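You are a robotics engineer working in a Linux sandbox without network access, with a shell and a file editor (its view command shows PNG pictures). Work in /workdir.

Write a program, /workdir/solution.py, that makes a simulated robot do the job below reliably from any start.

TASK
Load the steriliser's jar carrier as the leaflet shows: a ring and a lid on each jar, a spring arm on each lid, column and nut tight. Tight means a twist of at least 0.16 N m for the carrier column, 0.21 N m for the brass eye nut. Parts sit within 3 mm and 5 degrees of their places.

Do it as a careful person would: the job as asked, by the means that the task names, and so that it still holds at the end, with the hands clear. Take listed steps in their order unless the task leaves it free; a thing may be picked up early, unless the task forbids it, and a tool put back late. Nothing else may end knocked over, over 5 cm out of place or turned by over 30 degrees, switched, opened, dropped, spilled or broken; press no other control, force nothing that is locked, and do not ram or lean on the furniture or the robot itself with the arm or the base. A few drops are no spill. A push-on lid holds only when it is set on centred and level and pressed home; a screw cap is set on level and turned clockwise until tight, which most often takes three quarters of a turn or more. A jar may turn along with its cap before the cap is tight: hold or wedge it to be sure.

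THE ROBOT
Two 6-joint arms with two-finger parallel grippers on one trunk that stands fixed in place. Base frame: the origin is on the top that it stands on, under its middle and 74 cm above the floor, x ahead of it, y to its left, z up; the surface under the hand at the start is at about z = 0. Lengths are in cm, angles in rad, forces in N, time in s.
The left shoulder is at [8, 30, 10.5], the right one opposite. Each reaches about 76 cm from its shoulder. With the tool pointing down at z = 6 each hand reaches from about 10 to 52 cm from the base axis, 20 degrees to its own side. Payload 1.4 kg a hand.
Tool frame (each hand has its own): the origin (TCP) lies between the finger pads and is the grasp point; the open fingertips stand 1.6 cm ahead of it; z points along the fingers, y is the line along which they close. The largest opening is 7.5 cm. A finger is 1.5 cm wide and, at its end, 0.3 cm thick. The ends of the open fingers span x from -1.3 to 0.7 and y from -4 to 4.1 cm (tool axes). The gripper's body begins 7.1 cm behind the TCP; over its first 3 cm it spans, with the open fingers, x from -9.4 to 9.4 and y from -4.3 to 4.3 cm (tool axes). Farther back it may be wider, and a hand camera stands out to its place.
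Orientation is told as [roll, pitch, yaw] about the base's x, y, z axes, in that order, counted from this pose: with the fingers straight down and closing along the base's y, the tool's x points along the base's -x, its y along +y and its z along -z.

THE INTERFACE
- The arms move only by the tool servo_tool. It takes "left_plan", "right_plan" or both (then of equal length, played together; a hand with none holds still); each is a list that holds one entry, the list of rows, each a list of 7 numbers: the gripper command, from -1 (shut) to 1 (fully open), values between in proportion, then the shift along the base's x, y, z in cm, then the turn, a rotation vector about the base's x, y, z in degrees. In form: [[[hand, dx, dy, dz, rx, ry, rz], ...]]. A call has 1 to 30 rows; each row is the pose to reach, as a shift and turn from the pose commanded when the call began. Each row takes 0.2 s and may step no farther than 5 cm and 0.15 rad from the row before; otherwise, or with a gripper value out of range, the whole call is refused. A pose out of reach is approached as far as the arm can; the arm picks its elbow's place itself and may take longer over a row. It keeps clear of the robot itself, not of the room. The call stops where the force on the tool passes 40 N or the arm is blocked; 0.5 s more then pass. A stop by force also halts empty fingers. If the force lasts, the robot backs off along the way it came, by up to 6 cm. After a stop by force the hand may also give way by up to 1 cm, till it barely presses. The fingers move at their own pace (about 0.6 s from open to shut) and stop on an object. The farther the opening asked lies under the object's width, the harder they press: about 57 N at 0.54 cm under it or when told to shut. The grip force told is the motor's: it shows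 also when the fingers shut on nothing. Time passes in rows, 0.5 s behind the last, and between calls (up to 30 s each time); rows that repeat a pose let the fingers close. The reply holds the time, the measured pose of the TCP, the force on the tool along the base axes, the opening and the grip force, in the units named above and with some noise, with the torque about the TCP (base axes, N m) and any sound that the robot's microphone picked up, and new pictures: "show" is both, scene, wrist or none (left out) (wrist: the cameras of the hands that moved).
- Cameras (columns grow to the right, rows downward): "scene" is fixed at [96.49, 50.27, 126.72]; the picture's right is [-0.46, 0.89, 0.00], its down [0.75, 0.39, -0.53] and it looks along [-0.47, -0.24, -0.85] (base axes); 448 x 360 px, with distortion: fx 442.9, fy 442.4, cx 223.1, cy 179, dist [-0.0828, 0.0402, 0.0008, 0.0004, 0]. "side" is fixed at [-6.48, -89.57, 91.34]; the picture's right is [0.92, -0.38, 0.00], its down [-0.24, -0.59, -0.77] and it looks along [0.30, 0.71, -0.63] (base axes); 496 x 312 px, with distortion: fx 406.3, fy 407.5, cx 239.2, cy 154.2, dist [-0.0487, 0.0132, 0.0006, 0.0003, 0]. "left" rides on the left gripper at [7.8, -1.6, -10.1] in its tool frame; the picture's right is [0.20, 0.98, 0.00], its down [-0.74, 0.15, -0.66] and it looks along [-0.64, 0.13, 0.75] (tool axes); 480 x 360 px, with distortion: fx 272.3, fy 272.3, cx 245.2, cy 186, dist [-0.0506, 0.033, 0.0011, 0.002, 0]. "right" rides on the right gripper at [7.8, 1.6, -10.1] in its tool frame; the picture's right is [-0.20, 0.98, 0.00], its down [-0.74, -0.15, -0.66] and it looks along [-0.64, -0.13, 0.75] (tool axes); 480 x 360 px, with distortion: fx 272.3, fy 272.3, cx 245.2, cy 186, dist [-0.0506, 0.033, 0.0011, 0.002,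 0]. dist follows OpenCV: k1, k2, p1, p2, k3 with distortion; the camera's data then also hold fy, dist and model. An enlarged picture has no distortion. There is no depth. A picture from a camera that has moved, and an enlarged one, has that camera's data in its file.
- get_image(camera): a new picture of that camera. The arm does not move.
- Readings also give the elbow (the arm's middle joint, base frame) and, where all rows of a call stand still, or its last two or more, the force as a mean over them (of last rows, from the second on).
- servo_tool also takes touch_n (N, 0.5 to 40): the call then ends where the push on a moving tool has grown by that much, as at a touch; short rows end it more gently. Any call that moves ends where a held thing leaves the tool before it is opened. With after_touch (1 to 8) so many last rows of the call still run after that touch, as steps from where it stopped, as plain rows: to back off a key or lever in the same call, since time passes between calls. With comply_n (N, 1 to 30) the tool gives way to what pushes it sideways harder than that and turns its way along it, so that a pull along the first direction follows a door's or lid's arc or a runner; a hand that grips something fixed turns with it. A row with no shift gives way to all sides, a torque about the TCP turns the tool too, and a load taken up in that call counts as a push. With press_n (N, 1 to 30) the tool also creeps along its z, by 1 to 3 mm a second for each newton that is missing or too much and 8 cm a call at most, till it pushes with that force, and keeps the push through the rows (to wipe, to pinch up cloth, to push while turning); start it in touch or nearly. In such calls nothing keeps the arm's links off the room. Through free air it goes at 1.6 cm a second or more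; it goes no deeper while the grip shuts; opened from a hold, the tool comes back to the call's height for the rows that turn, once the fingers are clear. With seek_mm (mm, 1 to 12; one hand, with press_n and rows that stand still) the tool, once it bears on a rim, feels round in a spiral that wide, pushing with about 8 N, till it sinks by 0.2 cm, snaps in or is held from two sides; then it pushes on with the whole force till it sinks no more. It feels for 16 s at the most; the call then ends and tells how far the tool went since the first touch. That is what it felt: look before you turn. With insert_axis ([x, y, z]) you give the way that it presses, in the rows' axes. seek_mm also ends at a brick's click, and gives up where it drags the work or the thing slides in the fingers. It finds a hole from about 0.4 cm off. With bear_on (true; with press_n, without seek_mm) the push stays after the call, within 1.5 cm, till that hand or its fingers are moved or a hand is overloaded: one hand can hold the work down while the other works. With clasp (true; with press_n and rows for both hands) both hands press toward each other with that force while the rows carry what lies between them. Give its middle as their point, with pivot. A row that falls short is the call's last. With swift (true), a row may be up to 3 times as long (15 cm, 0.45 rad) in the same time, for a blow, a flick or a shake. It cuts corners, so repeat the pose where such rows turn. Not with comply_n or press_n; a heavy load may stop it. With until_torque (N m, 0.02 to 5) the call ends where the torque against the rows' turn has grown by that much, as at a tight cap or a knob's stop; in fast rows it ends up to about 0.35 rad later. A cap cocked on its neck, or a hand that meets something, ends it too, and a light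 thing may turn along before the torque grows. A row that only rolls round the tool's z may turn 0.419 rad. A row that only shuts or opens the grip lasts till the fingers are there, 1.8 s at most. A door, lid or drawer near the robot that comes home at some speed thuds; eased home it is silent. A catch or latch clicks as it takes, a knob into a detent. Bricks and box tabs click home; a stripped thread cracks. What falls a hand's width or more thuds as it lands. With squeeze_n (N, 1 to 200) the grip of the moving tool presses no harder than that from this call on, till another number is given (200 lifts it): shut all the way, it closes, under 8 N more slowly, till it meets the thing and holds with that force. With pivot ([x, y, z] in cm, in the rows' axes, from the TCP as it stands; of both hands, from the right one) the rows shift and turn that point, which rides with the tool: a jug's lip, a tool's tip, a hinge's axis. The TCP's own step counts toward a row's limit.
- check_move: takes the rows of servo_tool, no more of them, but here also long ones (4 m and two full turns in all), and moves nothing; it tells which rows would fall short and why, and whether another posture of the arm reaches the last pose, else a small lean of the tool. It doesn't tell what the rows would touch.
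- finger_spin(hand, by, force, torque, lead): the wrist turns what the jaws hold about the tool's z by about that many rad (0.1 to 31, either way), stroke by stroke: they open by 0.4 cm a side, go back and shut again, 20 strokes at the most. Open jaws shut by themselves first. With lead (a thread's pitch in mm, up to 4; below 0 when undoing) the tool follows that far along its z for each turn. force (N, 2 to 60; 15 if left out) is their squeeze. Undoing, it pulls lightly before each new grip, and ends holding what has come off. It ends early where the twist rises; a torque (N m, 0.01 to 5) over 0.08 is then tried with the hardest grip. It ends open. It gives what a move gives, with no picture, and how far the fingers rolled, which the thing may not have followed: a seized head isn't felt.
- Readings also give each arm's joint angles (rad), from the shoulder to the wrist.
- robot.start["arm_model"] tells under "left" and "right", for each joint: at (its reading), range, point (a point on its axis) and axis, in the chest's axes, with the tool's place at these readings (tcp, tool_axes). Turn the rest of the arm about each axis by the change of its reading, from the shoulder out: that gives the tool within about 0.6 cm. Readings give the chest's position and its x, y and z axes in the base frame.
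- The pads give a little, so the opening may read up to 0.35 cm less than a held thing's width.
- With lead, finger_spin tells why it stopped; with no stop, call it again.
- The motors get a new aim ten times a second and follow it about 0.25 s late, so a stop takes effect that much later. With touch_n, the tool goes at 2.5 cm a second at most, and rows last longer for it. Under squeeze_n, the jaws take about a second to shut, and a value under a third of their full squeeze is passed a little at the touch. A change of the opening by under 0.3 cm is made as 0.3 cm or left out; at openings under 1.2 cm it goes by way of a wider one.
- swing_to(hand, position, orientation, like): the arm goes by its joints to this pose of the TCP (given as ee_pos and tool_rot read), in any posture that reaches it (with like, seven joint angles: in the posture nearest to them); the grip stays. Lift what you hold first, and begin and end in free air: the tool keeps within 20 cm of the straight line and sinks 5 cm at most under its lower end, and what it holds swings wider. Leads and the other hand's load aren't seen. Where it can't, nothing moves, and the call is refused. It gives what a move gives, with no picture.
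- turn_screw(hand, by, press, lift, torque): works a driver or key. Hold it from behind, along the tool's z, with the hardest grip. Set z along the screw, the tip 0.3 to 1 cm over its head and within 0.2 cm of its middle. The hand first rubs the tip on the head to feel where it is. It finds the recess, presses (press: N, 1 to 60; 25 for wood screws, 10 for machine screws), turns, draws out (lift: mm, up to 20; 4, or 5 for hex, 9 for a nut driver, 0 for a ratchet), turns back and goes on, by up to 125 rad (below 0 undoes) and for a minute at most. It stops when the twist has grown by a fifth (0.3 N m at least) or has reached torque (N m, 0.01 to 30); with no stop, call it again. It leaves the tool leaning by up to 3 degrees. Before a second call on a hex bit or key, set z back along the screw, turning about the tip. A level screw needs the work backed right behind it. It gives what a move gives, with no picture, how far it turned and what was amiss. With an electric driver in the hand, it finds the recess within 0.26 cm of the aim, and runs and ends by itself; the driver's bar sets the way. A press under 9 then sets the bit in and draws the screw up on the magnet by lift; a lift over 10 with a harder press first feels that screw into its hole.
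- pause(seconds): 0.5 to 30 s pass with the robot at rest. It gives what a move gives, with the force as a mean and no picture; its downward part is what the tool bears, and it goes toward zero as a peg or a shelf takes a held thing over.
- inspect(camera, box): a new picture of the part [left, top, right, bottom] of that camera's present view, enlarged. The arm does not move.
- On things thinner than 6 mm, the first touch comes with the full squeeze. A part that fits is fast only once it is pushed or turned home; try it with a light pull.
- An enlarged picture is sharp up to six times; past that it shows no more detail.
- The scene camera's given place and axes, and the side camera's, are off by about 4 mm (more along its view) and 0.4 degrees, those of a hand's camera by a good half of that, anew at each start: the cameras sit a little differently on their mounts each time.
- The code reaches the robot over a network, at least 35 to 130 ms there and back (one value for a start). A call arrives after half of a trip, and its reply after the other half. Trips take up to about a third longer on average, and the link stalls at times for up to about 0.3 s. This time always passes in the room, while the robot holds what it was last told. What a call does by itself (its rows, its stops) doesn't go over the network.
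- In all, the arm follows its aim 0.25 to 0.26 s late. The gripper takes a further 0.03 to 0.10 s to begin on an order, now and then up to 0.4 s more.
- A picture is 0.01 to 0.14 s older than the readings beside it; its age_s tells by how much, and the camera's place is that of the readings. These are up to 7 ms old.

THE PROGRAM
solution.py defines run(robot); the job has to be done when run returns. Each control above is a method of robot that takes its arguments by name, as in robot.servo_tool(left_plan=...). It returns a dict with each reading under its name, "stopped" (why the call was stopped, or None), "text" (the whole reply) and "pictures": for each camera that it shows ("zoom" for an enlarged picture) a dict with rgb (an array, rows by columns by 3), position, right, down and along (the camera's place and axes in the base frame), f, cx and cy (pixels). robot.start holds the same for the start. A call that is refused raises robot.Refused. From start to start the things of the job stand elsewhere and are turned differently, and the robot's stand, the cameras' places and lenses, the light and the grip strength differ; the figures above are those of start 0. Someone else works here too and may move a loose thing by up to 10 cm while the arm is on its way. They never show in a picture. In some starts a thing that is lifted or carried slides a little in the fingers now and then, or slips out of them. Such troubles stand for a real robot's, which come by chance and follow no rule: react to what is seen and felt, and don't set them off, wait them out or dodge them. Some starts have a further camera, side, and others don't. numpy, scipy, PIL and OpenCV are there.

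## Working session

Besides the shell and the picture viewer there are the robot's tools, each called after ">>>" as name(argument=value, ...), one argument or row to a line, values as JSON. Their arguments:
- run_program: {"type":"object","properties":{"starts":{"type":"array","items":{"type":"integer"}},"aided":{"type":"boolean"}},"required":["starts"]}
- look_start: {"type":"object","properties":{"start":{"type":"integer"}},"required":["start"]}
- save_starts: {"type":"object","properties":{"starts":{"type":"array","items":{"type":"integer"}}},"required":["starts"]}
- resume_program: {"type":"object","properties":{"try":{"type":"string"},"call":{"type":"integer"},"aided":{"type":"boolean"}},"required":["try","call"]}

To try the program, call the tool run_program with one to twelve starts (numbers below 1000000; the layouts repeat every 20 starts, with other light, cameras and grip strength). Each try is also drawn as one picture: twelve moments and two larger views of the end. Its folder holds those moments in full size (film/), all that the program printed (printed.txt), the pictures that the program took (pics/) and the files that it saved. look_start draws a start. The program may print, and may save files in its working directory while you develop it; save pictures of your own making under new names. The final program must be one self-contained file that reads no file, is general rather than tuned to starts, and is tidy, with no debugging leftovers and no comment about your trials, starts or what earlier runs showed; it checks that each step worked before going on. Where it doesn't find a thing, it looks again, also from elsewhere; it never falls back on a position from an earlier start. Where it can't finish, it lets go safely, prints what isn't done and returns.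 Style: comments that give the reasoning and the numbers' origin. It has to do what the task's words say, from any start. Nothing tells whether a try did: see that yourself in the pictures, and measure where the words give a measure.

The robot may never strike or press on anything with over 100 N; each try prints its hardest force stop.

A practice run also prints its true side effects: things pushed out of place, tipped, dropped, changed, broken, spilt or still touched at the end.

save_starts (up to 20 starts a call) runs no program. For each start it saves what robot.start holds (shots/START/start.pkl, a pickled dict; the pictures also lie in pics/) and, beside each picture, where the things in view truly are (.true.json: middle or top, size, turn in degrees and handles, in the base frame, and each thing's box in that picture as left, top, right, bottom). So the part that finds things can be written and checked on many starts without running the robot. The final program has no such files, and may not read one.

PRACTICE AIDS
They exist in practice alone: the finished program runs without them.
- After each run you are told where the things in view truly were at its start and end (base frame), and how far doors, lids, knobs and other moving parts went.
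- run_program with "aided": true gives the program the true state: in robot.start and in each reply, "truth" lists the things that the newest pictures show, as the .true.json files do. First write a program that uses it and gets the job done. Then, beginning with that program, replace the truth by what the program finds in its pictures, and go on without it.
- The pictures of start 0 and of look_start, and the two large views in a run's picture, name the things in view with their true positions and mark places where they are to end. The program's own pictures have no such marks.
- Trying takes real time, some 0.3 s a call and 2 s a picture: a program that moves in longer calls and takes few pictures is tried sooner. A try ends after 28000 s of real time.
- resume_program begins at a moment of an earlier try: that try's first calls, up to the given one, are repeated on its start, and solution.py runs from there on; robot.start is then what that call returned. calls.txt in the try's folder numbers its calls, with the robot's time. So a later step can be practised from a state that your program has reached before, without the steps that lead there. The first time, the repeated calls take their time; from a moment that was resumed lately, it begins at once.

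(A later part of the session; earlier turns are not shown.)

```bash
cd /workdir; cat src/c_plate.py src/d_calibrate.py src/e_parts.py
```

```text
# ---------------------------------------------------------------- the carrier's plate

PLATE_TOP = 0.8
# The plate's holes, measured in pictures from above: a square grid, 2 to 9 cm from the middle.
PITCH = 1.2


def find_holes(view, middle, half):
    """Pixels of dark round spots, 0.5 cm wide and lighter all round, at the plate's height."""
    step, reach = 0.06, 7
    colours, shown, points = view.from_above([*middle[:2], PLATE_TOP], half, step)
    level = np.log(colours.astype(np.float32).mean(2) + 8)
    smooth = cv2.GaussianBlur(level, (0, 0), 2)
    depth = cv2.morphologyEx(smooth, cv2.MORPH_BLACKHAT, cv2.getStructuringElement(cv2.MORPH_ELLIPSE, (13, 13)))
    shown = cv2.erode(shown.astype(np.uint8), np.ones((2 * reach + 1,) * 2), borderValue=0) > 0
    down, across = np.mgrid[-reach:reach + 1, -reach:reach + 1]
    disc = np.hypot(down, across) <= reach + 0.5
    rim = disc & (np.hypot(down, across) > reach - 0.9)
    found = []
    for y, x in zip(*np.nonzero((depth == cv2.dilate(depth, np.ones((11, 11)))) & (depth > 0.1) & shown)):
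        patch = level[y - reach:y + reach + 1, x - reach:x + reach + 1]
        low, around, high = np.percentile(patch[rim], [5, 50, 95])
        dip = around - smooth[y, x]
        if dip > 0.1 and low > around - 0.35 * dip and high < around + 0.5 * dip:
            weight = np.clip((around - patch) / dip - 0.3, 0, 0.5) * disc
            found.append(points[y, x] + step * np.array([(weight * across).sum(), (weight * down).sum(), 0])
                         / weight.sum())
    return view.pixels(np.reshape(found, (-1, 3)))


def grow_grid(spots):
    """The largest set of the points that forms a square grid of the holes' pitch, with grid indices."""
    tree = cKDTree(spots)
    pairs = tree.query_pairs(1.25 * PITCH, output_type="ndarray")
    links = spots[pairs[:, 1]] - spots[pairs[:, 0]]
    good = norm(links) > 0.75 * PITCH
    if good.sum() < 8:
        return None
    angle = np.angle(np.exp(4j * np.arctan2(links[good, 1], links[good, 0])).sum()) / 4
    basis = PITCH * rot(Z * angle)[:2, :2]
    best = None
    for seed in np.argsort(-np.bincount(pairs[good].ravel(), minlength=len(spots)))[:12:3]:
        cells = (spots - spots[seed]) @ np.linalg.inv(basis).T
        for radius in (1.6, 2.5, 4, 6, 9, 13, 16):
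            used = (norm(cells - cells.round()) < 0.22) & (norm(cells) < radius)
            if used.sum() < 4 or np.linalg.matrix_rank(cells[used].round()) < 2:
                break
            if used.sum() < 14:
                warp = np.linalg.lstsq(np.c_[spots[used], np.ones(used.sum())], cells[used].round(), rcond=None)[0]
                cells = np.c_[spots, np.ones(len(spots))] @ warp
            else:
                warp = cv2.findHomography(spots[used], cells[used].round())[0]
                if warp is None:
                    break
                cells = cv2.perspectiveTransform(spots[None], warp)[0]
        else:
            if best is None or used.sum() > len(best[0]):
                best = np.nonzero(used)[0], cells[used].round()
    return best


def fit_camera(view, points, pixels, guess, sureness):
    """The camera's pose among known points, held to a guess by its sureness (cm, rad)."""
    scale = np.repeat(sureness, 3)
    noise = 0.15 * np.sqrt(view.focal[0] / 272)
    misfit = lambda step: np.r_[(view.pixels(points, nudged(guess, step)) - pixels).ravel() / noise, step / scale]
    fit = least_squares(misfit, np.zeros(6), loss="soft_l1", f_scale=1.5, x_scale=[1, 1, 1, 0.05, 0.05, 0.05])
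    return nudged(guess, fit.x), np.median(np.abs(fit.fun[:-6]))


def find_plate(view, middle, half):
    """The plate's pose in a view that shows most of it, good for any error of the camera's pose."""
    pixels = find_holes(view, middle, half)
    grid = grow_grid(view.at_height(pixels, PLATE_TOP)[:, :2]) if len(pixels) > 30 else None
    if grid is None or len(grid[0]) < 30:
        return None
    pixels, cells = pixels[grid[0]], grid[1]
    # Only one place of the middle leaves every hole inside the pattern.
    middles = np.array(list(itertools.product(range(-6, 7), repeat=2))) + cells.mean(0).round()
    radii = norm(cells[None] - middles[:, None]) * PITCH
    inside = (radii > 2.0) & (radii < 9.0)
    second, first = np.argsort(inside.sum(1))[-2:]
    if inside[first].mean() < 0.95 or inside[first].sum() - inside[second].sum() < 2:
        return None
    pixels, points = pixels[inside[first]], (cells - middles[first])[inside[first]] * PITCH
    seen = view.at_height(pixels, PLATE_TOP)[:, :2]
    a, b = (points - points.mean(0)) @ [1, 1j], (seen - seen.mean(0)) @ [1, 1j]
    rotation = rot(Z * np.angle(np.vdot(a, b)))
    plate = frame(np.r_[seen.mean(0), 0] - rotation @ np.r_[points.mean(0), 0], rotation)
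    points = np.c_[points, np.full(len(points), PLATE_TOP)]
    camera, misfit = fit_camera(view, points, pixels, inverse(plate) @ view.pose, (5, 0.3))
    return view.pose @ inverse(camera) if misfit < 1.5 else None


def calibrate(arm, views, plate=None):
    """Fit the arm's errors and its camera's mount to views of the plate; gives its pose and the misfit (cm).

    Each view carries the camera's pose among the plate's holes, which owes nothing to the readings.
    A given plate pose is kept, which puts both arms into one frame."""
    # The camera's mount is off by 2 mm and a quarter of a degree, says the data sheet.
    expected = np.r_[ERROR_SPREAD, [0.15] * 3, [0.004] * 3, [5, 5, 0.3] if plate is None else [1e-3, 1e-3, 1e-5]]
    if plate is None:
        plate = frame(flat(views[0].plate[:3, 3]), rot(Z * bearing(views[0].plate[:3, 0])))
    measured = [inverse(same_way(view.plate, plate)) @ view.pose for view in views]

    def unpack(scaled):
        values = scaled * expected
        return (USUAL_ERRORS + values[:-9], nudged(np.eye(4), values[-9:-3]),
                nudged(plate, [*values[-3:-1], 0, 0, 0, values[-1]]))

    def misfit(scaled):
        errors, mount, where = unpack(scaled)
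        rows = []
        for view, camera in zip(views, measured):
            tool = arm.true_chain(view.q, errors)[0]
            seen = where @ camera @ inverse(view.on_tool @ mount)
            rows += [(tool[:3, 3] - seen[:3, 3]) / 0.05, rotvec(tool @ inverse(seen)) / (0.12 * DEG)]
        return np.r_[np.ravel(rows), scaled]

    fit = least_squares(misfit, np.zeros(len(expected)), max_nfev=15)
    arm.errors, arm.mount, where = unpack(fit.x)
    return where, 0.05 * np.sqrt(np.mean(fit.fun[:-len(expected)] ** 2))


def same_way(pose, like):
    """The pose of a thing with four equal sides, counted from the side that is nearest to another pose's."""
    quarters = round(wrap(bearing(like[:3, 0]) - bearing(pose[:3, 0])) / (np.pi / 2))
    return pose @ frame(rotation=rot(Z * quarters * np.pi / 2))


# ---------------------------------------------------------------- the parts

def edges(points, tangents, first, second, crease):
    """Samples of a shape's edges: point, tangent, the normals of the two faces, and whether it
    shows anywhere (a crease) or only on the outline."""
    columns = np.broadcast_arrays(*(np.asarray(a, float) for a in (points, tangents, first, second)))
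    table = np.concatenate(columns, -1).reshape(-1, 12)
    return np.c_[table, np.full(len(table), crease)]


def rim(radius, height, first, second, crease=False, count=48):
    """A round edge between two faces, whose normals are given as (outward, upward)."""
    out = circle(1, 0, count)
    return edges(out * radius + Z * height, cross(Z, out),
                 out * first[0] + Z * first[1], out * second[0] + Z * second[1], crease)


def wall(radius, low, high, rows, sides=48, crease=False):
    """The upright edges of a prism; with many sides, the outline of a cylinder."""
    out = circle(1, 0, sides)
    heights = np.linspace(low, high, 2 * rows + 1)[1::2, None, None]
    half = rot(Z * np.pi / sides)
    return edges(out * radius + Z * heights, Z, out @ half, out @ half.T, crease)


def bar(start, end, first, second, count, crease=False):
    start, end = np.array(start, float), np.array(end, float)
    return edges(np.linspace(start, end, 2 * count + 1)[1::2], unit(end - start), first, second, crease)


def moved(table, pose):
    vectors = table[:, :12].reshape(-1, 4, 3) @ pose[:3, :3].T
    vectors[:, 0] += pose[:3, 3]
    return np.c_[vectors.reshape(-1, 12), table[:, 12]]


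def repeated(table, times):
    return np.concatenate([moved(table, frame(rotation=rot(Z * 2 * np.pi * i / times))) for i in range(times)])


OUT, IN, UP, UNDER = (1, 0), (-1, 0), (0, 1), (0, -1)


class Part:
    """A thing on the table. Its pose has the origin in the middle of its foot and z along its axis.

    The sizes were measured in enlarged pictures."""
    name, radius, height = "", 0.0, 0.0
    weight = 0.0  # N, from how far the wrist sags under it
    tint = (0, 0, 0)  # the mix of log red, green and blue that is higher inside the outline than round it
    outline = details = np.empty((0, 13))
    count, level = 1, 0.0  # how many there are, and how high over the table their colour shows best
    sure = 0.22  # its edges agree at least this well with a picture of it, and half as well with bare ground
    # How it is taken: across this width with this force, the fingertips reaching down to
    # `tips` above its foot, and the pads' middle, `inset` behind the tips, on its axis.
    width = squeeze = tips = inset = 0.0
    spare = 2.2  # how much wider the fingers open
    azimuths = range(0, 360, 15)  # the hand's directions round it, in degrees
    offsets = (0.0,)  # how far the TCP lies beside its axis, along the line of closing
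    waists = ()  # where along it it is taken if it lies on its side, the best first
    totter = 0.0  # from this tilt it rights itself when it is stood up: well under its tipping angle
    base = 0.0  # the radius of what it then stands on
    thread = tight = 0.0  # how far over its seat its thread takes hold, and the twist (N m) that is asked for
    twist = 0.7  # how much a radian about its axis counts, in cm

    def __init__(self, pose):
        self.pose = pose

    @property
    def solids(self):
        """Cylinders (radius, from, to) that contain it."""
        return [(self.radius, 0, self.height)]

    @property
    def middle(self):
        return place(self.pose, Z * self.height / 2)

    @property
    def bulk(self):
        """The middle of its main body."""
        return place(self.pose, Z * np.mean(self.solids[0][1:]))

    @property
    def axis(self):
        return self.pose[:3, 2]

    @property
    def hull(self):
        return np.concatenate([circle(radius, height, 12) for radius, *ends in self.solids for height in ends])

    @property
    def surround(self):
        """Points that frame it with a margin of 1.2 cm."""
        offsets = place(self.pose, self.hull) - self.middle
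        return self.middle + offsets + 1.2 * unit(offsets)

    def distance(self, points):
        local, gaps = place(inverse(self.pose), points), []
        for radius, low, high in self.solids:
            beyond = np.stack([norm(local[..., :2]) - radius, np.abs(local[..., 2] - (low + high) / 2) - (high - low) / 2], -1)
            gaps.append(norm(np.maximum(beyond, 0)) + np.minimum(beyond.max(-1), 0))
        return np.min(gaps, 0)

    @staticmethod
    def coloured(red, yellow, light):
        """Whether pixels have its colour, given as log(R / G), log(G / B) and log brightness, against the plate's grey.

        The limits lie halfway to the colours of the table (0.3, 0.35) and of the mats (-0.22, -0.15)."""
        raise NotImplementedError

    @classmethod
    def covers(cls, x, y):
        """Its shape from above."""
        return np.hypot(x, y) < cls.radius - 0.2

    @classmethod
    def attitudes(cls):
        """How it may stand: level, or with one side on the edge of a mat; or it lies."""
        tilts = [(0, 1), (14, 6)] + [(90, 12)] * bool(cls.waists)
        return [rot(heading(2 * np.pi * i / count) * tilt * DEG) for tilt, count in tilts for i in range(count)]

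    @property
    def lies(self):
        return self.axis[2] < 0.7

    @staticmethod
    def tool_at(height, azimuth, lean):
        """The tool leans about the line along which the fingers close, so that they still meet the part squarely."""
        return frame(Z * height, rot(Z * azimuth) @ rot(-Y * lean) @ DOWN)

    def grip(self, azimuth, lean, offset=0.0):
        # A fingertip is 1.4 cm wide, so its corner dips by 0.7 cm times the sine of the lean.
        height = self.tips + self.inset * np.cos(lean) + 0.7 * np.sin(lean)
        return self.tool_at(height, azimuth, lean) @ frame([0, offset, self.inset - 1.6])

    def grips(self):
        """The ways to take it: what speaks against each, and the tool's pose in the part's axes."""
        if not self.lies:
            return [(lean / 25 + (lean / 40) ** 2, self.grip(azimuth * DEG, lean * DEG, offset))
                    for lean in range(0, 51, 10) for azimuth in self.azimuths for offset in self.offsets]
        # The tips reach 0.9 cm past a lying part's axis; less where a finger would meet the table or a mat's edge.
        down = bearing(-Z @ self.pose[:3, :3])
        return [(abs(roll) / 30 + rank / 2 + 6 * (0.9 - past) ** 2,
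                 self.tool_at(waist, down + roll * DEG + np.pi * (lean < 0), lean * DEG) @ frame((past - 1.6) * Z))
                for rank, waist in enumerate(self.waists) for roll in (0, 12, -12, 24, -24) for past in (0.9, 0.6, 0.3)
                for size in (40, 45, 50, 55, 60, 75, 90, 105, 120, 135) for lean in (size, -size)]


class Plate(Part):
    name, radius, height, tint, sure = "carrier base", 10.0, 2.0, (-1, 0, 1), 0.28
    cups = np.array([[4.55, 4.55, PLATE_TOP], [-4.55, 4.55, PLATE_TOP], [-4.55, -4.55, PLATE_TOP], [4.55, -4.55, PLATE_TOP]])
    outline = rim(radius, PLATE_TOP, OUT, UP, True, 96)


class Jar(Part):
    name, radius, height, weight, tint = "jar", 2.7, 7.0, 1.2, (1, -1, 0)
    width, squeeze, tips, inset, waists = 5.4, 25, 3.3, 1.4, (4.6,)
    shoulder, neck = 6.0, 2.0
    solids = [(radius, 0, shoulder), (neck, shoulder, height)]
    # The outline is the filling's. From over 60 degrees above, its wall hides behind the mirroring glass.
    outline = np.r_[rim(2.33, 0.5, (0.87, -0.5), UNDER), wall(2.33, 0.5, 4.8, 10), rim(2.33, 4.8, (0.87, -0.5), UP)]
    details = np.r_[rim(2.7, 0.15, OUT, UNDER), wall(2.7, 0, shoulder, 14), rim(2.7, shoulder, OUT, UP),
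                    rim(neck, 7.0, OUT, UP), wall(neck, shoulder, 7.0, 3)]
    count, level = 4, 3.3

    @staticmethod
    def coloured(red, yellow, light):
        return red - yellow > 0.35


class Ring(Part):
    name, radius, height, tint = "ring", 2.8, 0.3, (1.0, 0, -0.7)
    width, squeeze, tips, inset, spare, sure = 0.7, 12, -0.15, 0.5, 1.3, 0.45
    hole = 2.1
    offsets = (2.42, -2.42)  # it is taken by its wall, so that it stays round and level
    outline = np.r_[rim(2.8, 0, OUT, UNDER), rim(2.8, 0.3, OUT, UP), rim(2.1, 0, IN, UNDER), rim(2.1, 0.3, IN, UP)]
    count, level = 4, 1.8

    @staticmethod
    def coloured(red, yellow, light):
        return (red > 0.44) & (yellow > 0.3) & (yellow - red < 0.2)

    @classmethod
    def covers(cls, x, y):
        return np.abs(np.hypot(x, y) - 2.45) < 0.35


class Holder(Part):
    """What a part lies ready on: two bars under a ring, a peg under the spring.

    The fingertips may brush it, so it counts a little lower than it is."""
    radius = 3.6

    def __init__(self, part):
        super().__init__(frame(flat(part.middle)))
        self.height = min(part.pose[2, 3], part.level) - 0.3


class Lid(Part):
    name, radius, height, weight, tint = "lid", 2.7, 1.3, 0.3, (-1.5, 3, -1.5)
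    width, squeeze, tips, inset = 5.4, 15, 0.1, 0.45
    outline = np.r_[rim(2.7, 0, OUT, UNDER), rim(2.7, 1.04, OUT, UP)]
    details = np.r_[rim(2.13, 0.8, OUT, UP, True), rim(2.3, 0, OUT, UNDER), rim(1.31, 1.22, OUT, UP, True, 24)]
    count, level = 4, 1.5

    @staticmethod
    def coloured(red, yellow, light):
        return (yellow - red > 0.16) & (red < 0.08)


class Spring(Part):
    name, radius, height, weight, tint = "spring", 7.45, 1.4, 0.5, (0, -0.4, -0.6)
    width, squeeze, tips, inset, twist = 2.8, 30, 0.45, 0.5, 6.0
    azimuths = [angle for angle in Part.azimuths if 30 <= angle % 90 <= 60]  # the camera looks between two arms
    solids = [(radius, 0, 0.28), (1.4, 0, height)]
    outline = repeated(np.r_[bar((1.9, 0.56, 0.28), (5.4, 0.56, 0.28), Y, Z, 8),
                             bar((1.9, -0.56, 0.28), (5.4, -0.56, 0.28), -Y, Z, 8),
                             bar((1.9, 0.56, 0), (5.4, 0.56, 0), Y, -Z, 8),
                             bar((1.9, -0.56, 0), (5.4, -0.56, 0), -Y, -Z, 8),
                             moved(np.r_[rim(1.07, 0.28, OUT, UP, count=18), rim(1.07, 0, OUT, UNDER, count=18)],
                                   frame(6.4 * X))], 4)
    details = np.r_[rim(1.4, 1.4, OUT, UP, True, 32), rim(0.44, 1.4, IN, UP, True, 16)]
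    level = 1.3

    @staticmethod
    def coloured(red, yellow, light):
        return (np.hypot(red - 0.04, yellow) < 0.14) & (light < -0.4)

    @classmethod
    def covers(cls, x, y):
        return (np.minimum(np.abs(x), np.abs(y)) < 0.7) & (np.hypot(x, y) < cls.radius)

    @classmethod
    def attitudes(cls):
        return [rot(Z * angle * DEG) for angle in range(0, 90, 9)]


class Column(Part):
    name, radius, height, weight = "column", 1.45, 10.6, 2.0
    width, squeeze, tips, inset, spare, waists = 2.85, 35, 4.0, 1.4, 1.7, (5.2, 3.4, 1.4)
    thread, tight = 0.3, 0.16
    body = 6.6
    solids = [(radius, 0, body), (0.3, body, height)]
    details = np.r_[wall(1.443, 0, body, 14, 6, True),
                    repeated(bar((1.25, -0.72, 0), (1.25, 0.72, 0), X, -Z, 5, True), 6),
                    repeated(bar((1.25, -0.72, body), (1.25, 0.72, body), X, Z, 5, True), 6),
                    wall(0.3, body + 0.8, 10.5, 10), rim(0.3, 10.6, OUT, UP, count=12)]
    level = 1.9

    @staticmethod
    def coloured(red, yellow, light):
        return (np.hypot(red - 0.02, yellow - 0.02) < 0.12) & (light > -0.7)

    @classmethod
    def covers(cls, x, y):
        return (np.abs(x) < cls.body / 2) & (np.abs(y) < 1.25)

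    @classmethod
    def attitudes(cls):
        return [rot(Z * angle * DEG) @ rot(Y * np.pi / 2) @ rot(Z * spin * DEG)
                for angle in range(0, 360, 15) for spin in (0, 30)] + [np.eye(3), rot(Z * 30 * DEG)]


class Stud(Part):
    """The top of the column's stud, which still shows when the carrier is loaded."""
    name, radius, height = "column's stud", 0.3, 1.4
    details = np.r_[wall(radius, 0, height, 10), rim(radius, height, OUT, UP, True, 16)]


class Nut(Part):
    name, radius, height, weight, tint = "eye nut", 1.45, 4.4, 0.8, (0, 1, -1)
    width, squeeze, tips, inset, spare, waists = 2.8, 30, 0.35, 0.8, 1.7, (1.25,)
    base, totter, thread, tight = 0.98, 12 * DEG, 0.3, 0.21
    eye = 3.18
    outline = np.r_[rim(0.98, 0, OUT, UNDER, count=24), rim(1.4, 0.47, OUT, UNDER, count=32), wall(1.4, 0.47, 1.68, 5),
                    rim(1.4, 1.68, OUT, (0.6, 0.8), count=32),
                    moved(np.concatenate([rim(1.02 + 0.2 * np.cos(a), 0.2 * np.sin(a), heading(a - np.pi / 16),
                                              heading(a + np.pi / 16), count=32) for a in np.arange(16) * np.pi / 8]),
                          frame(eye * Z, rot(X * np.pi / 2)))]
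    level = 1.8

    @staticmethod
    def coloured(red, yellow, light):
        return (yellow > 0.55) & (yellow - red > 0.2)

    @classmethod
    def attitudes(cls):
        return ([rot(Z * angle * DEG) @ rot(Y * np.pi / 2) @ rot(Z * spin * DEG)
                 for angle in range(0, 360, 20) for spin in (0, 45, 90, 135)]
                + [rot(Z * angle * DEG) for angle in range(0, 180, 30)])


class Seat:
    """A part's place on the plate: where its foot belongs, and how much higher it rests if it misses."""

    def __init__(self, plate, kind, spot, rim_height, under=None):
        self.plate, self.kind, self.spot, self.rim, self.under = plate, kind, np.array(spot), rim_height, under
        self.part = None
        self.shift = np.zeros(3)  # how far the part under it is from where the plate puts it

    @property
    def pose(self):
        """Level, with x toward a cup."""
        pose = self.plate.pose @ frame(self.spot, rot(Z * np.pi / 4))
        return along(pose, Z, pose[:3, 3] + self.shift)

    def home(self, pose):
        """The seated pose that is nearest to a part's."""
        return same_way(self.pose, pose) if self.kind is Spring else along(pose, Z, self.pose[:3, 3])

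    def off(self, part):
        return part.middle - place(self.pose, Z * (part.height / 2 + part.thread))

    def holds(self, part):
        """Whether a part is down in its seat, which leaves it under 2 mm of play.

        One that has missed lies higher, and aslant or well to the side; the limits allow for the pictures' error."""
        off, turn = self.off(part), rotvec(part.pose @ inverse(self.home(part.pose)))
        return norm(flat(off)) < 0.45 and abs(off[2]) < 0.45 and norm(flat(turn)) < 5 * DEG and abs(turn[2]) < 3.5 * DEG

    def poses(self, grip):
        """The poses in which a part that is held with this grip may be put on."""
        if self.kind is Ring:
            return np.array([self.hooked(grip, direction * DEG) for direction in range(0, 360, 15)])
        return self.pose @ spins(4 if self.kind is Spring else 24)

    def hooked(self, grip, direction, gap=0.3, above=0.2):
        """A ring's pose with its free side dipped round the jar's neck, `gap` off it.

        The inner finger does not fit between ring and neck and has to stay `above` the mouth.
        At 15 degrees the free side then hangs just over the shoulder."""
        pinch = unit(flat(place(grip, 1.1 * Z)))
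        ring = frame(rotation=rot(Z * direction) @ rot(-Y * 15 * DEG) @ rot(-Z * bearing(pinch)))
        free_side = flat(place(ring, -Ring.hole * pinch + Z * Ring.height / 2))
        lowest = place(ring @ grip, list(itertools.product((-0.7, 0.7), (-0.7, 0.7), [1.6])))[:, 2].min()
        return shifted(ring, self.pose[:3, 3] - heading(direction) * (Jar.neck + gap) - free_side
                       + Z * (self.rim + above - lowest))
```

```bash
cd /workdir; cat src/f_fit.py src/g_room.py src/i_find.py
```

```text
# ---------------------------------------------------------------- fitting a part's edges to pictures

def showing(table, pose, view):
    """The samples of a shape that show in a view, their pixels, and the outward normals there."""
    table = moved(table, pose)
    sight = view.pose[:3, 3] - table[:, :3]
    first, second = np.sum(table[:, 6:9] * sight, 1) > 0, np.sum(table[:, 9:12] * sight, 1) > 0
    index = np.nonzero((first != second) | (first & second & (table[:, 12] > 0)))[0]
    table, sight = table[index], sight[index]
    pixels = view.pixels(table[:, :3])
    across = cross(table[:, 3:6], sight)
    across *= np.where(np.sum(across * (table[:, 6:9] + table[:, 9:12]), 1) < 0, -1, 1)[:, None]
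    normals = unit((across @ view.pose[:3, :3])[:, :2])
    free = view.sees(pixels) if len(index) else []
    return index[free], table[free, :3], pixels[free], normals[free]


def contrast(view, pixels, normals, blur, tint, tinted):
    """How well the picture has an edge across these places, from 0 to 1; 0.5 for a step of 12 %.

    The tinted ones must have more of the tint inside; for the others any change of colour counts."""
    if blur not in view.slopes:
        level = cv2.GaussianBlur(np.log(view.rgb.astype(np.float32) + 20), (0, 0), blur)
        view.slopes[blur] = [cv2.Sobel(level, cv2.CV_32F, *way, scale=blur / 3.2) for way in ((1, 0), (0, 1))]
    right, down = (view.sample(slope, pixels) for slope in view.slopes[blur])
    across = right * normals[..., :1] + down * normals[..., 1:]
    along = down * normals[..., :1] - right * normals[..., 1:]
    # Shadows and gloss change the brightness but hardly the hue, which therefore counts double.
    change = lambda slope: norm(2 * slope - 1.4 * slope.mean(-1, keepdims=True))
    step = np.where(tinted, -across @ tint - 0.7 * np.abs(along @ tint), change(across) - 0.7 * change(along))
    step = np.maximum(step, 0) * view.sees(pixels)
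    return step / (step + 0.12)


def fit_edges(kind, pose, views, doubt, reaches=(0.6, 0.4, 0.25, 0.15, 0.1, 0.06), anchor=None):
    """Pull a part's pose onto the edges in the views; gives the pose and how well they agree (0 to 1).

    doubt tells how far (cm, rad; the part's own axes, about its middle) it may be from the anchor pose."""
    middle = frame(Z * kind.height / 2)
    anchor = pose if anchor is None else anchor
    for reach in reaches:
        rows, misses, weights, agreement = [], [], [], []
        centred = pose @ middle
        # Details lie close to each other and would be mistaken from afar.
        table = kind.outline if reach > 0.2 and len(kind.outline) else np.r_[kind.outline, kind.details]
        for view in views:
            index, points, pixels, normals = showing(table, pose, view)
            if len(points) < 8:
                continue
            scale = view.focal[0] / norm(centred[:3, 3] - view.pose[:3, 3])  # pixels per cm
            span = max(reach * scale, 2.5)
            offsets = np.linspace(-span, span, 21)
            places = pixels[:, None] + offsets[:, None] * normals[:, None]
            strength = contrast(view, places, normals[:, None], 1.2 if span < 12 else 2.0,
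                                kind.tint, index[:, None] < len(kind.outline))
            peak = np.zeros_like(strength, bool)
            peak[:, 1:-1] = (strength[:, 1:-1] >= strength[:, :-2]) & (strength[:, 1:-1] > strength[:, 2:])
            rated = strength * peak * np.exp(-(offsets / span) ** 2)
            at = np.clip(rated.argmax(1), 1, 19)
            before, top, after = (strength[np.arange(len(at)), at + i] for i in (-1, 0, 1))
            found = offsets[at] + np.clip((after - before) / np.maximum(4 * top - 2 * before - 2 * after, 1e-6),
                                          -0.5, 0.5) * span / 10
            base = view.pixels(points)
            steps = [centred @ nudged(np.eye(4), step) @ inverse(centred) for step in 1e-4 * np.eye(6)]
            rows.append(np.stack([np.sum((view.pixels(place(step, points)) - base) * normals, 1)
                                  for step in steps], 1) / 1e-4 / scale)
            misses.append(found / scale)
            weights.append((top * (rated.max(1) > 0)) ** 2)
            agreement.append(strength[:, 10])
        if not rows:
            return pose, 0.0
        rows, misses, weights = np.concatenate(rows), np.concatenate(misses), np.concatenate(weights)
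        back = inverse(centred) @ anchor @ middle
        back, firmness = np.r_[back[:3, 3], rotvec(back)], 1 / np.square(doubt)
        step, noise = np.zeros(6), 0.02 + 0.4 * reach
        for tolerance in (reach, 0.6 * reach, 0.35 * reach, 0.25 * reach):
            trust = weights / (1 + ((misses - rows @ step) / tolerance) ** 2) ** 2 / noise ** 2
            step = np.linalg.solve((rows.T * trust) @ rows + np.diag(firmness),
                                   (rows.T * trust) @ misses + firmness * back)
        pose = nudged(centred, step) @ inverse(middle)
        # Nothing lies deeper in the table than the calibration's error at arm's length.
        pose = shifted(pose, Z * max(-0.3 - place(pose, table[:, :3])[:, 2].min(), 0))
    return pose, float(np.mean(np.concatenate(agreement)))


def agreement(kind, pose, views, blur=1.2):
    """How well a part's edges, at this pose as it is, agree with the views (0 to 1)."""
    table, strengths = np.r_[kind.outline, kind.details], []
    for view in views:
        index, _, pixels, normals = showing(table, pose, view)
        if len(index) >= 8:
            strengths.append(contrast(view, pixels[:, None], normals[:, None], blur, kind.tint,
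                                      index[:, None] < len(kind.outline)).ravel())
    return float(np.concatenate(strengths).mean()) if strengths else 0.0


def follow_plate(view, guess, reach, load=()):
    """The plate's pose from a calibrated view of what lies within this reach of a guess, however much is on it.

    The holes give it but for whole steps of their grid; its rim settles these, where the load doesn't hide it."""
    guess = along(guess, Z, flat(guess[:3, 3]))
    pixels = find_holes(view, guess[:3, 3], Plate.radius + reach)
    if len(pixels) < 10:
        return None
    for part in load:
        view.hide(place(part.pose, part.hull))
    spots = place(inverse(guess), view.at_height(pixels, PLATE_TOP))[:, :2] @ [1, 1j] / PITCH
    angles = np.arange(-45, 45, 0.25) * DEG
    cells = np.exp(-1j * angles)[:, None] * spots
    cells = np.stack([cells.real, cells.imag], -1)
    phases = np.exp(2j * np.pi * cells).sum(1)
    best = np.argmax(np.abs(phases).sum(1) - 3 * np.abs(angles))
    shift = np.angle(phases[best]) / (2 * np.pi)
    cells = cells[best] - shift
    on_grid = norm(cells - cells.round()) < 0.2
    if on_grid.sum() < 10:
        return None
    pixels, cells, found = pixels[on_grid], cells[on_grid].round(), []
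    for middle in itertools.product(range(-10, 11), repeat=2):
        inside = np.abs(norm(cells - middle) * PITCH - 5.5) < 3.5
        if inside.sum() >= max(10, 0.75 * len(cells)):
            pose = guess @ frame(rotation=rot(Z * angles[best])) @ frame([*(shift + middle) * PITCH, 0])
            # Most likely it has stayed where it was.
            found.append((agreement(Plate, pose, [view], 2.0) - 0.05 * any(middle), pose, middle, inside))
    if not found:
        return None
    _, pose, middle, inside = max(found, key=lambda each: each[0])
    holes = np.c_[(cells - middle) * PITCH, np.full(len(cells), PLATE_TOP)]
    camera, misfit = fit_camera(view, holes[inside], pixels[inside], inverse(pose) @ view.pose, (0.3, 0.005))
    pose = view.pose @ inverse(camera)
    return pose if misfit < 3 and agreement(Plate, pose, [view]) > Plate.sure else None


# ---------------------------------------------------------------- getting about

MAT_TOP = 0.8
TALLEST = 8.5  # a jar that stands askew on a mat


class Ground:
    """The table from above, in cells of 0.5 cm: the mats, tall things (leaflet, cloth), and clear ground."""
    step = 0.5
    points = np.stack(np.broadcast_arrays(np.arange(-10, 72, step)[:, None], np.arange(-50, 88, step), 0.0), -1)

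    def __init__(self, mats, tall, clear):
        self.to_mat, self.to_tall, self.to_clear = map(self.distances, (mats, tall, clear))

    def distances(self, region):
        """For each cell the distance to a region, counted below zero inside it."""
        outside = lambda mask: np.minimum(cv2.distanceTransform(mask.astype(np.uint8), cv2.DIST_L2, 5), 200)
        return self.step * (outside(~region) - outside(region))

    def at(self, field, points):
        cells = ((points[..., :2] - self.points[0, 0, :2]) / self.step).round().astype(int)
        cells = np.clip(cells, 0, np.array(field.shape) - 1)
        return field[cells[..., 0], cells[..., 1]]

    def height(self, points):
        return MAT_TOP * (self.at(self.to_mat, points) < 0)

    def distance(self, points):
        beside, above = self.at(self.to_mat, points), points[..., 2] - MAT_TOP
        to_mat = np.hypot(np.maximum(beside, 0), np.maximum(above, 0)) + np.minimum(np.maximum(beside, above), 0)
        return np.minimum(points[..., 2], to_mat)


class Room:
    """What is known to stand on the table, and ways for the arms that keep clear of it."""

    def __init__(self, arms):
        self.arms, self.parts = arms, []
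        self.ground = None
        self.unknown = TALLEST  # while a part is missing from the map, anything this high may stand anywhere

    def knows(self, part, others=()):
        """Whether a part that was made out in pictures is one that is on the map already."""
        return any(isinstance(other, type(part)) and norm(part.bulk - other.bulk) < 2.5 + 2 * isinstance(part, Jar)
                   for other in (*self.parts, *others))

    def clearance(self, arm, poses, balls, skip=None, arms=True):
        """For each pose of an arm's tool, the least gap between these balls and anything else."""
        points = place_all(poses, balls[:, :3])
        # The robot's own guard stops a hand about 6 cm from the pole's axis, 6.7 from its foot's, 12 from the other's.
        gaps = [norm(points[..., :2]) - 6, points[..., 2] - self.unknown]
        if self.ground is not None:
            # Tall things are mapped with all that they hide, so they are shunned but forbid nothing.
            to_tall = self.ground.at(self.ground.to_tall, points) - balls[:, 3]
            gaps += [self.ground.distance(points), np.maximum(to_tall, 0.9 + 0.06 * np.maximum(to_tall, -9)) + balls[:, 3]]
        low, high = points.min((0, 1)), points.max((0, 1))
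        gaps += [part.distance(points) for part in self.parts
                 if part is not skip and norm(part.middle - np.clip(part.middle, low, high)) < part.radius + 10]
        for other in self.arms:
            gaps.append(norm(points - other.foot - Z * np.clip(points[..., 2:], 0, 11)) - (6.7 if other is arm else 12))
            if arms and other is not arm:
                pose, joints, _ = other.true_chain(other.q)
                line = np.r_[joints[1:], [pose[:3, 3]]]
                gaps.append(cKDTree(np.linspace(line[:-1], line[1:], 5).reshape(-1, 3)).query(points)[0] - 12)
        return (np.min(gaps, 0) - balls[:, 3]).min(1)

    def awkwardness(self, arm, tools, part, width, rise=2.5, slack=0.0):
        """What speaks against taking or leaving a part at each of these tool poses; infinite if it can't be done.

        The slack (cm) eases the limits, so that a plan is not given up for the scatter of one more look."""
        leeway = np.min([arm.leeway(drawn_back(tools, *way)) for way in ((0, 0), (3, 0.5), (0, rise))], 0)
        costs, reached = np.full(len(tools), np.inf), leeway > 0.06 - slack / 10
        if reached.any():
            balls, tools = hand_balls(width), tools[reached]
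            tips = balls[:, 2] > -1  # these are meant to come close to the ground
            hand = np.minimum(*(self.clearance(arm, drawn_back(tools, back), balls[~tips], part, False) for back in (0, 3)))
            fingers = self.clearance(arm, tools, balls[tips], part, False)
            cost = (np.maximum(2 - hand, 0) ** 2 + 2 * np.maximum(0.8 - fingers, 0) ** 2
                    + 4 * np.maximum(0.35 - leeway[reached], 0))
            costs[reached] = np.where((hand + slack > 0.3) & (fingers + slack > -0.25), cost, np.inf)
        return costs

    @staticmethod
    def escapes(arm, q):
        """Postures that lead away from one: back along the fingers, and up, leaning outward as far as it takes."""
        pose = arm.true_chain(q)[0]
        outward = flat(pose[:3, 3] - arm.foot)
        leans = [rot(cross(unit(outward), Z) * lean * DEG) @ pose[:3, :3] for lean in (0, 8, 16, 25, 35, -10, -20)]
        choices = [[drawn_back(pose, back)] for back in (3, 7)]
        for height, reach in itertools.product((0, 10, 14, 18, 22), {norm(outward), np.clip(norm(outward), 24, 33)}):
            position = arm.foot + reach * unit(outward) + Z * max(height, pose[2, 3] + 2.5)
            if height == 0 or height > pose[2, 3] + 4:
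                choices.append([frame(position, lean) for lean in leans])
        found = []
        for poses in map(np.array, choices):
            found += [arm.solve(goal, q) for goal in poses[arm.leeway(poses) > 0.04][:1]]
        return [q for q in found if q is not None]

    def route(self, arm, goal):
        """Joint angles along a short way to a posture, with 2 cm to everything if that can be; None if there is none."""
        nodes = np.array([arm.q, goal, *self.escapes(arm, arm.q), *self.escapes(arm, goal)])
        ends = np.array([arm.true_chain(q)[0] for q in nodes[:2]])
        end_gaps = self.clearance(arm, ends, arm.balls, arm.held)
        # About how far (cm) the hand moves; the last term keeps the number of corners down.
        costs = norm((nodes[:, None] - nodes) * [36, 30, 24, 15, 12, 12]) + 1
        checked = {}
        while True:
            lengths, toward = dijkstra(costs, indices=1, return_predecessors=True)
            if np.isinf(lengths[0]):
                return None
            legs = [(0, toward[0])]
            while legs[-1][1] != 1:
                legs.append((legs[-1][1], toward[legs[-1][1]]))
            if all(leg in checked for leg in legs):
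                return [q for leg in legs for q in checked[leg]]
            for a, b in set(legs) - set(checked):
                path = np.linspace(nodes[a], nodes[b], int(costs[a, b] / 2.5) + 2)
                poses = np.array([arm.true_chain(q)[0] for q in path])
                gaps = self.clearance(arm, poses, arm.balls, arm.held)
                # Next to either end the way needs no more room than that end has.
                near = np.min(end_gaps + 0.3 * norm(poses[:, None, :3, 3] - ends[:, :3, 3]), 1)
                checked[a, b], checked[b, a] = path[1:], path[-2::-1]
                costs[a, b] = costs[b, a] = (np.inf if np.any(gaps < np.minimum(0.3, near - 0.4)) else
                                             costs[a, b] + 25 * np.maximum(np.minimum(2, near) - gaps, 0).sum())

    def travel(self, arm, goal):
        """Go to these joint angles; tells whether there was a way."""
        for _ in range(3):
            path = self.route(arm, goal)
            if path is None:
                return False
            arm.follow(path)
            if np.abs(arm.q - goal).max() < 0.12:
                return True
        return False


# ---------------------------------------------------------------- finding things

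KINDS = (Ring, Lid, Nut, Jar, Spring, Column)


def hues(rgb):
    level = np.log(rgb.astype(np.float32) + 6)
    return np.stack([level[..., 0] - level[..., 1], level[..., 1] - level[..., 2], level.mean(-1)], -1)


def share(views, test, height, unless=None):
    """For each cell of the table, at a height, the share of the views that show a colour there, and their weight."""
    points, total, weight = Ground.points + height * Z, 0, 0
    for view in views:
        colours = np.moveaxis(hues(cv2.GaussianBlur(view.rgb, (0, 0), 0.7)) - view.grey, -1, 0)
        pixels, sight = view.pixels(points), view.pose[:3, 3] - points
        counts = view.sees(pixels) * (sight @ view.pose[:3, 2] < 0) * (30 / norm(sight)) ** 2
        if unless is not None:
            counts = counts * (1 - view.sample(unless(*colours).astype(np.float32), pixels))
        total, weight = total + counts * view.sample(test(*colours).astype(np.float32), pixels), weight + counts
    return total / (weight + 0.05), weight


def disc(radius):
    return cv2.getStructuringElement(cv2.MORPH_ELLIPSE, (2 * round(radius / Ground.step) + 1,) * 2)


def map_ground(views, plate, feet):
    """The mats are the large blue patches; tall is what is large and neither table nor mat in nearly all views."""
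    points = Ground.points
    on_plate = norm(flat(points - plate.middle)) < Plate.radius + 1
    blue = lambda red, yellow, light: (red < -0.1) & (yellow < -0.06)
    wood = lambda red, yellow, light: (red > 0.15) & (yellow > 0.2)
    patches = ((share(views, blue, MAT_TOP, Jar.coloured)[0] > 0.45) & ~on_plate).astype(np.uint8)
    patches = cv2.morphologyEx(cv2.morphologyEx(patches, cv2.MORPH_OPEN, disc(1)), cv2.MORPH_CLOSE, disc(1.5))
    mats = np.zeros_like(patches)
    for outline in cv2.findContours(patches, cv2.RETR_EXTERNAL, cv2.CHAIN_APPROX_NONE)[0]:
        if cv2.contourArea(outline) * Ground.step ** 2 > 150:
            cv2.fillConvexPoly(mats, (16 * cv2.boxPoints(cv2.minAreaRect(outline))).round().astype(np.int32), 1, shift=4)
    table, weight = share(views, wood, 0, Jar.coloured)
    by_robot = (points[..., 0] < 11) & (np.min([np.abs(points[..., 1] - y) for y in (0, *feet[:, 1])], 0) < 13)
    clear = ((table > 0.5) | (mats > 0) | on_plate) & ~by_robot
    other = ((table < 0.2) & (weight > 0.2) & ~clear & (points[..., 0] > 11)).astype(np.uint8)
    tall = cv2.morphologyEx(cv2.morphologyEx(other, cv2.MORPH_CLOSE, disc(1.5)), cv2.MORPH_OPEN, disc(4)) > 0
    # Small things on the table are parts, which are kept track of by themselves.
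    clear = cv2.morphologyEx(clear.astype(np.uint8), cv2.MORPH_CLOSE, disc(4)) > 0
    return Ground(mats > 0, tall, clear & ~tall)


def candidates(kind, views, heights, allowed):
    """Places where the views show a patch of a part's colour and shape, the best first."""
    side = np.arange(-10, 10.1, Ground.step)
    offsets = np.stack(np.broadcast_arrays(side[:, None], side, 0), -1)
    shapes = {}
    for spin in spins(24)[:12]:
        inside = kind.covers(*np.moveaxis(place(spin, offsets)[..., :2], -1, 0)).astype(np.uint8)
        around = cv2.dilate(inside, disc(2)) - cv2.dilate(inside, disc(1))
        shapes[inside.tobytes()] = inside / inside.sum() - 0.7 * around / around.sum()
    fits = []
    for height in heights:
        colour = share(views, kind.coloured, height)[0]
        # Seen at a slant, a tall part leaves a streak; the blur puts the peak in its middle.
        fit = np.max([cv2.filter2D(colour, -1, shape) for shape in shapes.values()], 0)
        fits.append(cv2.GaussianBlur(fit, (0, 0), 3 if kind is Jar else 0.5) * allowed)
    best, found = np.max(fits, 0), []
    while best.max() > 0.15 and len(found) < kind.count + 3:
        cell = np.unravel_index(best.argmax(), best.shape)
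        found.append((best[cell], Ground.points[cell] + Z * heights[np.argmax([fit[cell] for fit in fits])]))
        best[norm(Ground.points - Ground.points[cell]) < 3.5] = 0
    return found


def best_fit(kind, poses, views, doubt):
    """Fit a part from each of these poses, roughly; then the likeliest three in earnest."""
    if len(poses) > 3:
        rough = [fit_edges(kind, pose, views, doubt, (0.9, 0.6, 0.35, 0.2)) for pose in poses]
        poses = [pose for pose, _ in sorted(rough, key=lambda fit: -fit[1])[:3]]
    return max((fit_edges(kind, pose, views, doubt) for pose in poses), key=lambda fit: fit[1])


def identify(kind, point, views):
    """The pose of a part whose main body lies about at a point, and how well it agrees with the views."""
    def worth(view):
        shown = view.sees(view.pixels(point + circle(kind.radius + 0.5, 0, 12))).mean()
        return (shown ** 3 * view.focal[0] / norm(view.pose[:3, 3] - point)
                * ((point - view.pose[:3, 3]) @ view.pose[:3, 2] > 0))

    bulk = kind(np.eye(4)).bulk
    poses = [frame(point - rotation @ bulk, rotation) for rotation in kind.attitudes()]
    views, doubt = sorted(views, key=worth)[-3:], [0.7] * 3 + [0.15] * 3
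    fits = [best_fit(kind, group, views, doubt) for lies in (False, True)
            if (group := [pose for pose in poses if kind(pose).lies == lies])]
    # A jar's filling looks much the same standing or lying, and a jar lies only after a mishap.
    return max(fits, key=lambda fit: fit[1] * (0.7 if kind is Jar and kind(fit[0]).lies else 1))


def detect(kind, views, room, wanted, heights):
    """Up to so many parts of a kind that the views show and the room doesn't know of yet."""
    ground = room.ground
    # The leaflet has pictures of the parts, and the robot's own foot plates are grey.
    allowed = (ground.to_tall > -1.5) & (ground.to_clear < 1)
    found = []
    for strength, point in candidates(kind, views, heights, allowed):
        if all(part.distance(point) > 0.3 or not isinstance(part, kind) for part in room.parts):
            pose, score = identify(kind, point, views)
            if score > 0.75 * kind.sure:
                found.append((score + strength / 2, kind(pose)))
    parts = []
    for _, part in sorted(found, key=lambda each: -each[0]):
        if len(parts) < wanted and not room.knows(part, parts):
            parts.append(part)
    return parts
```

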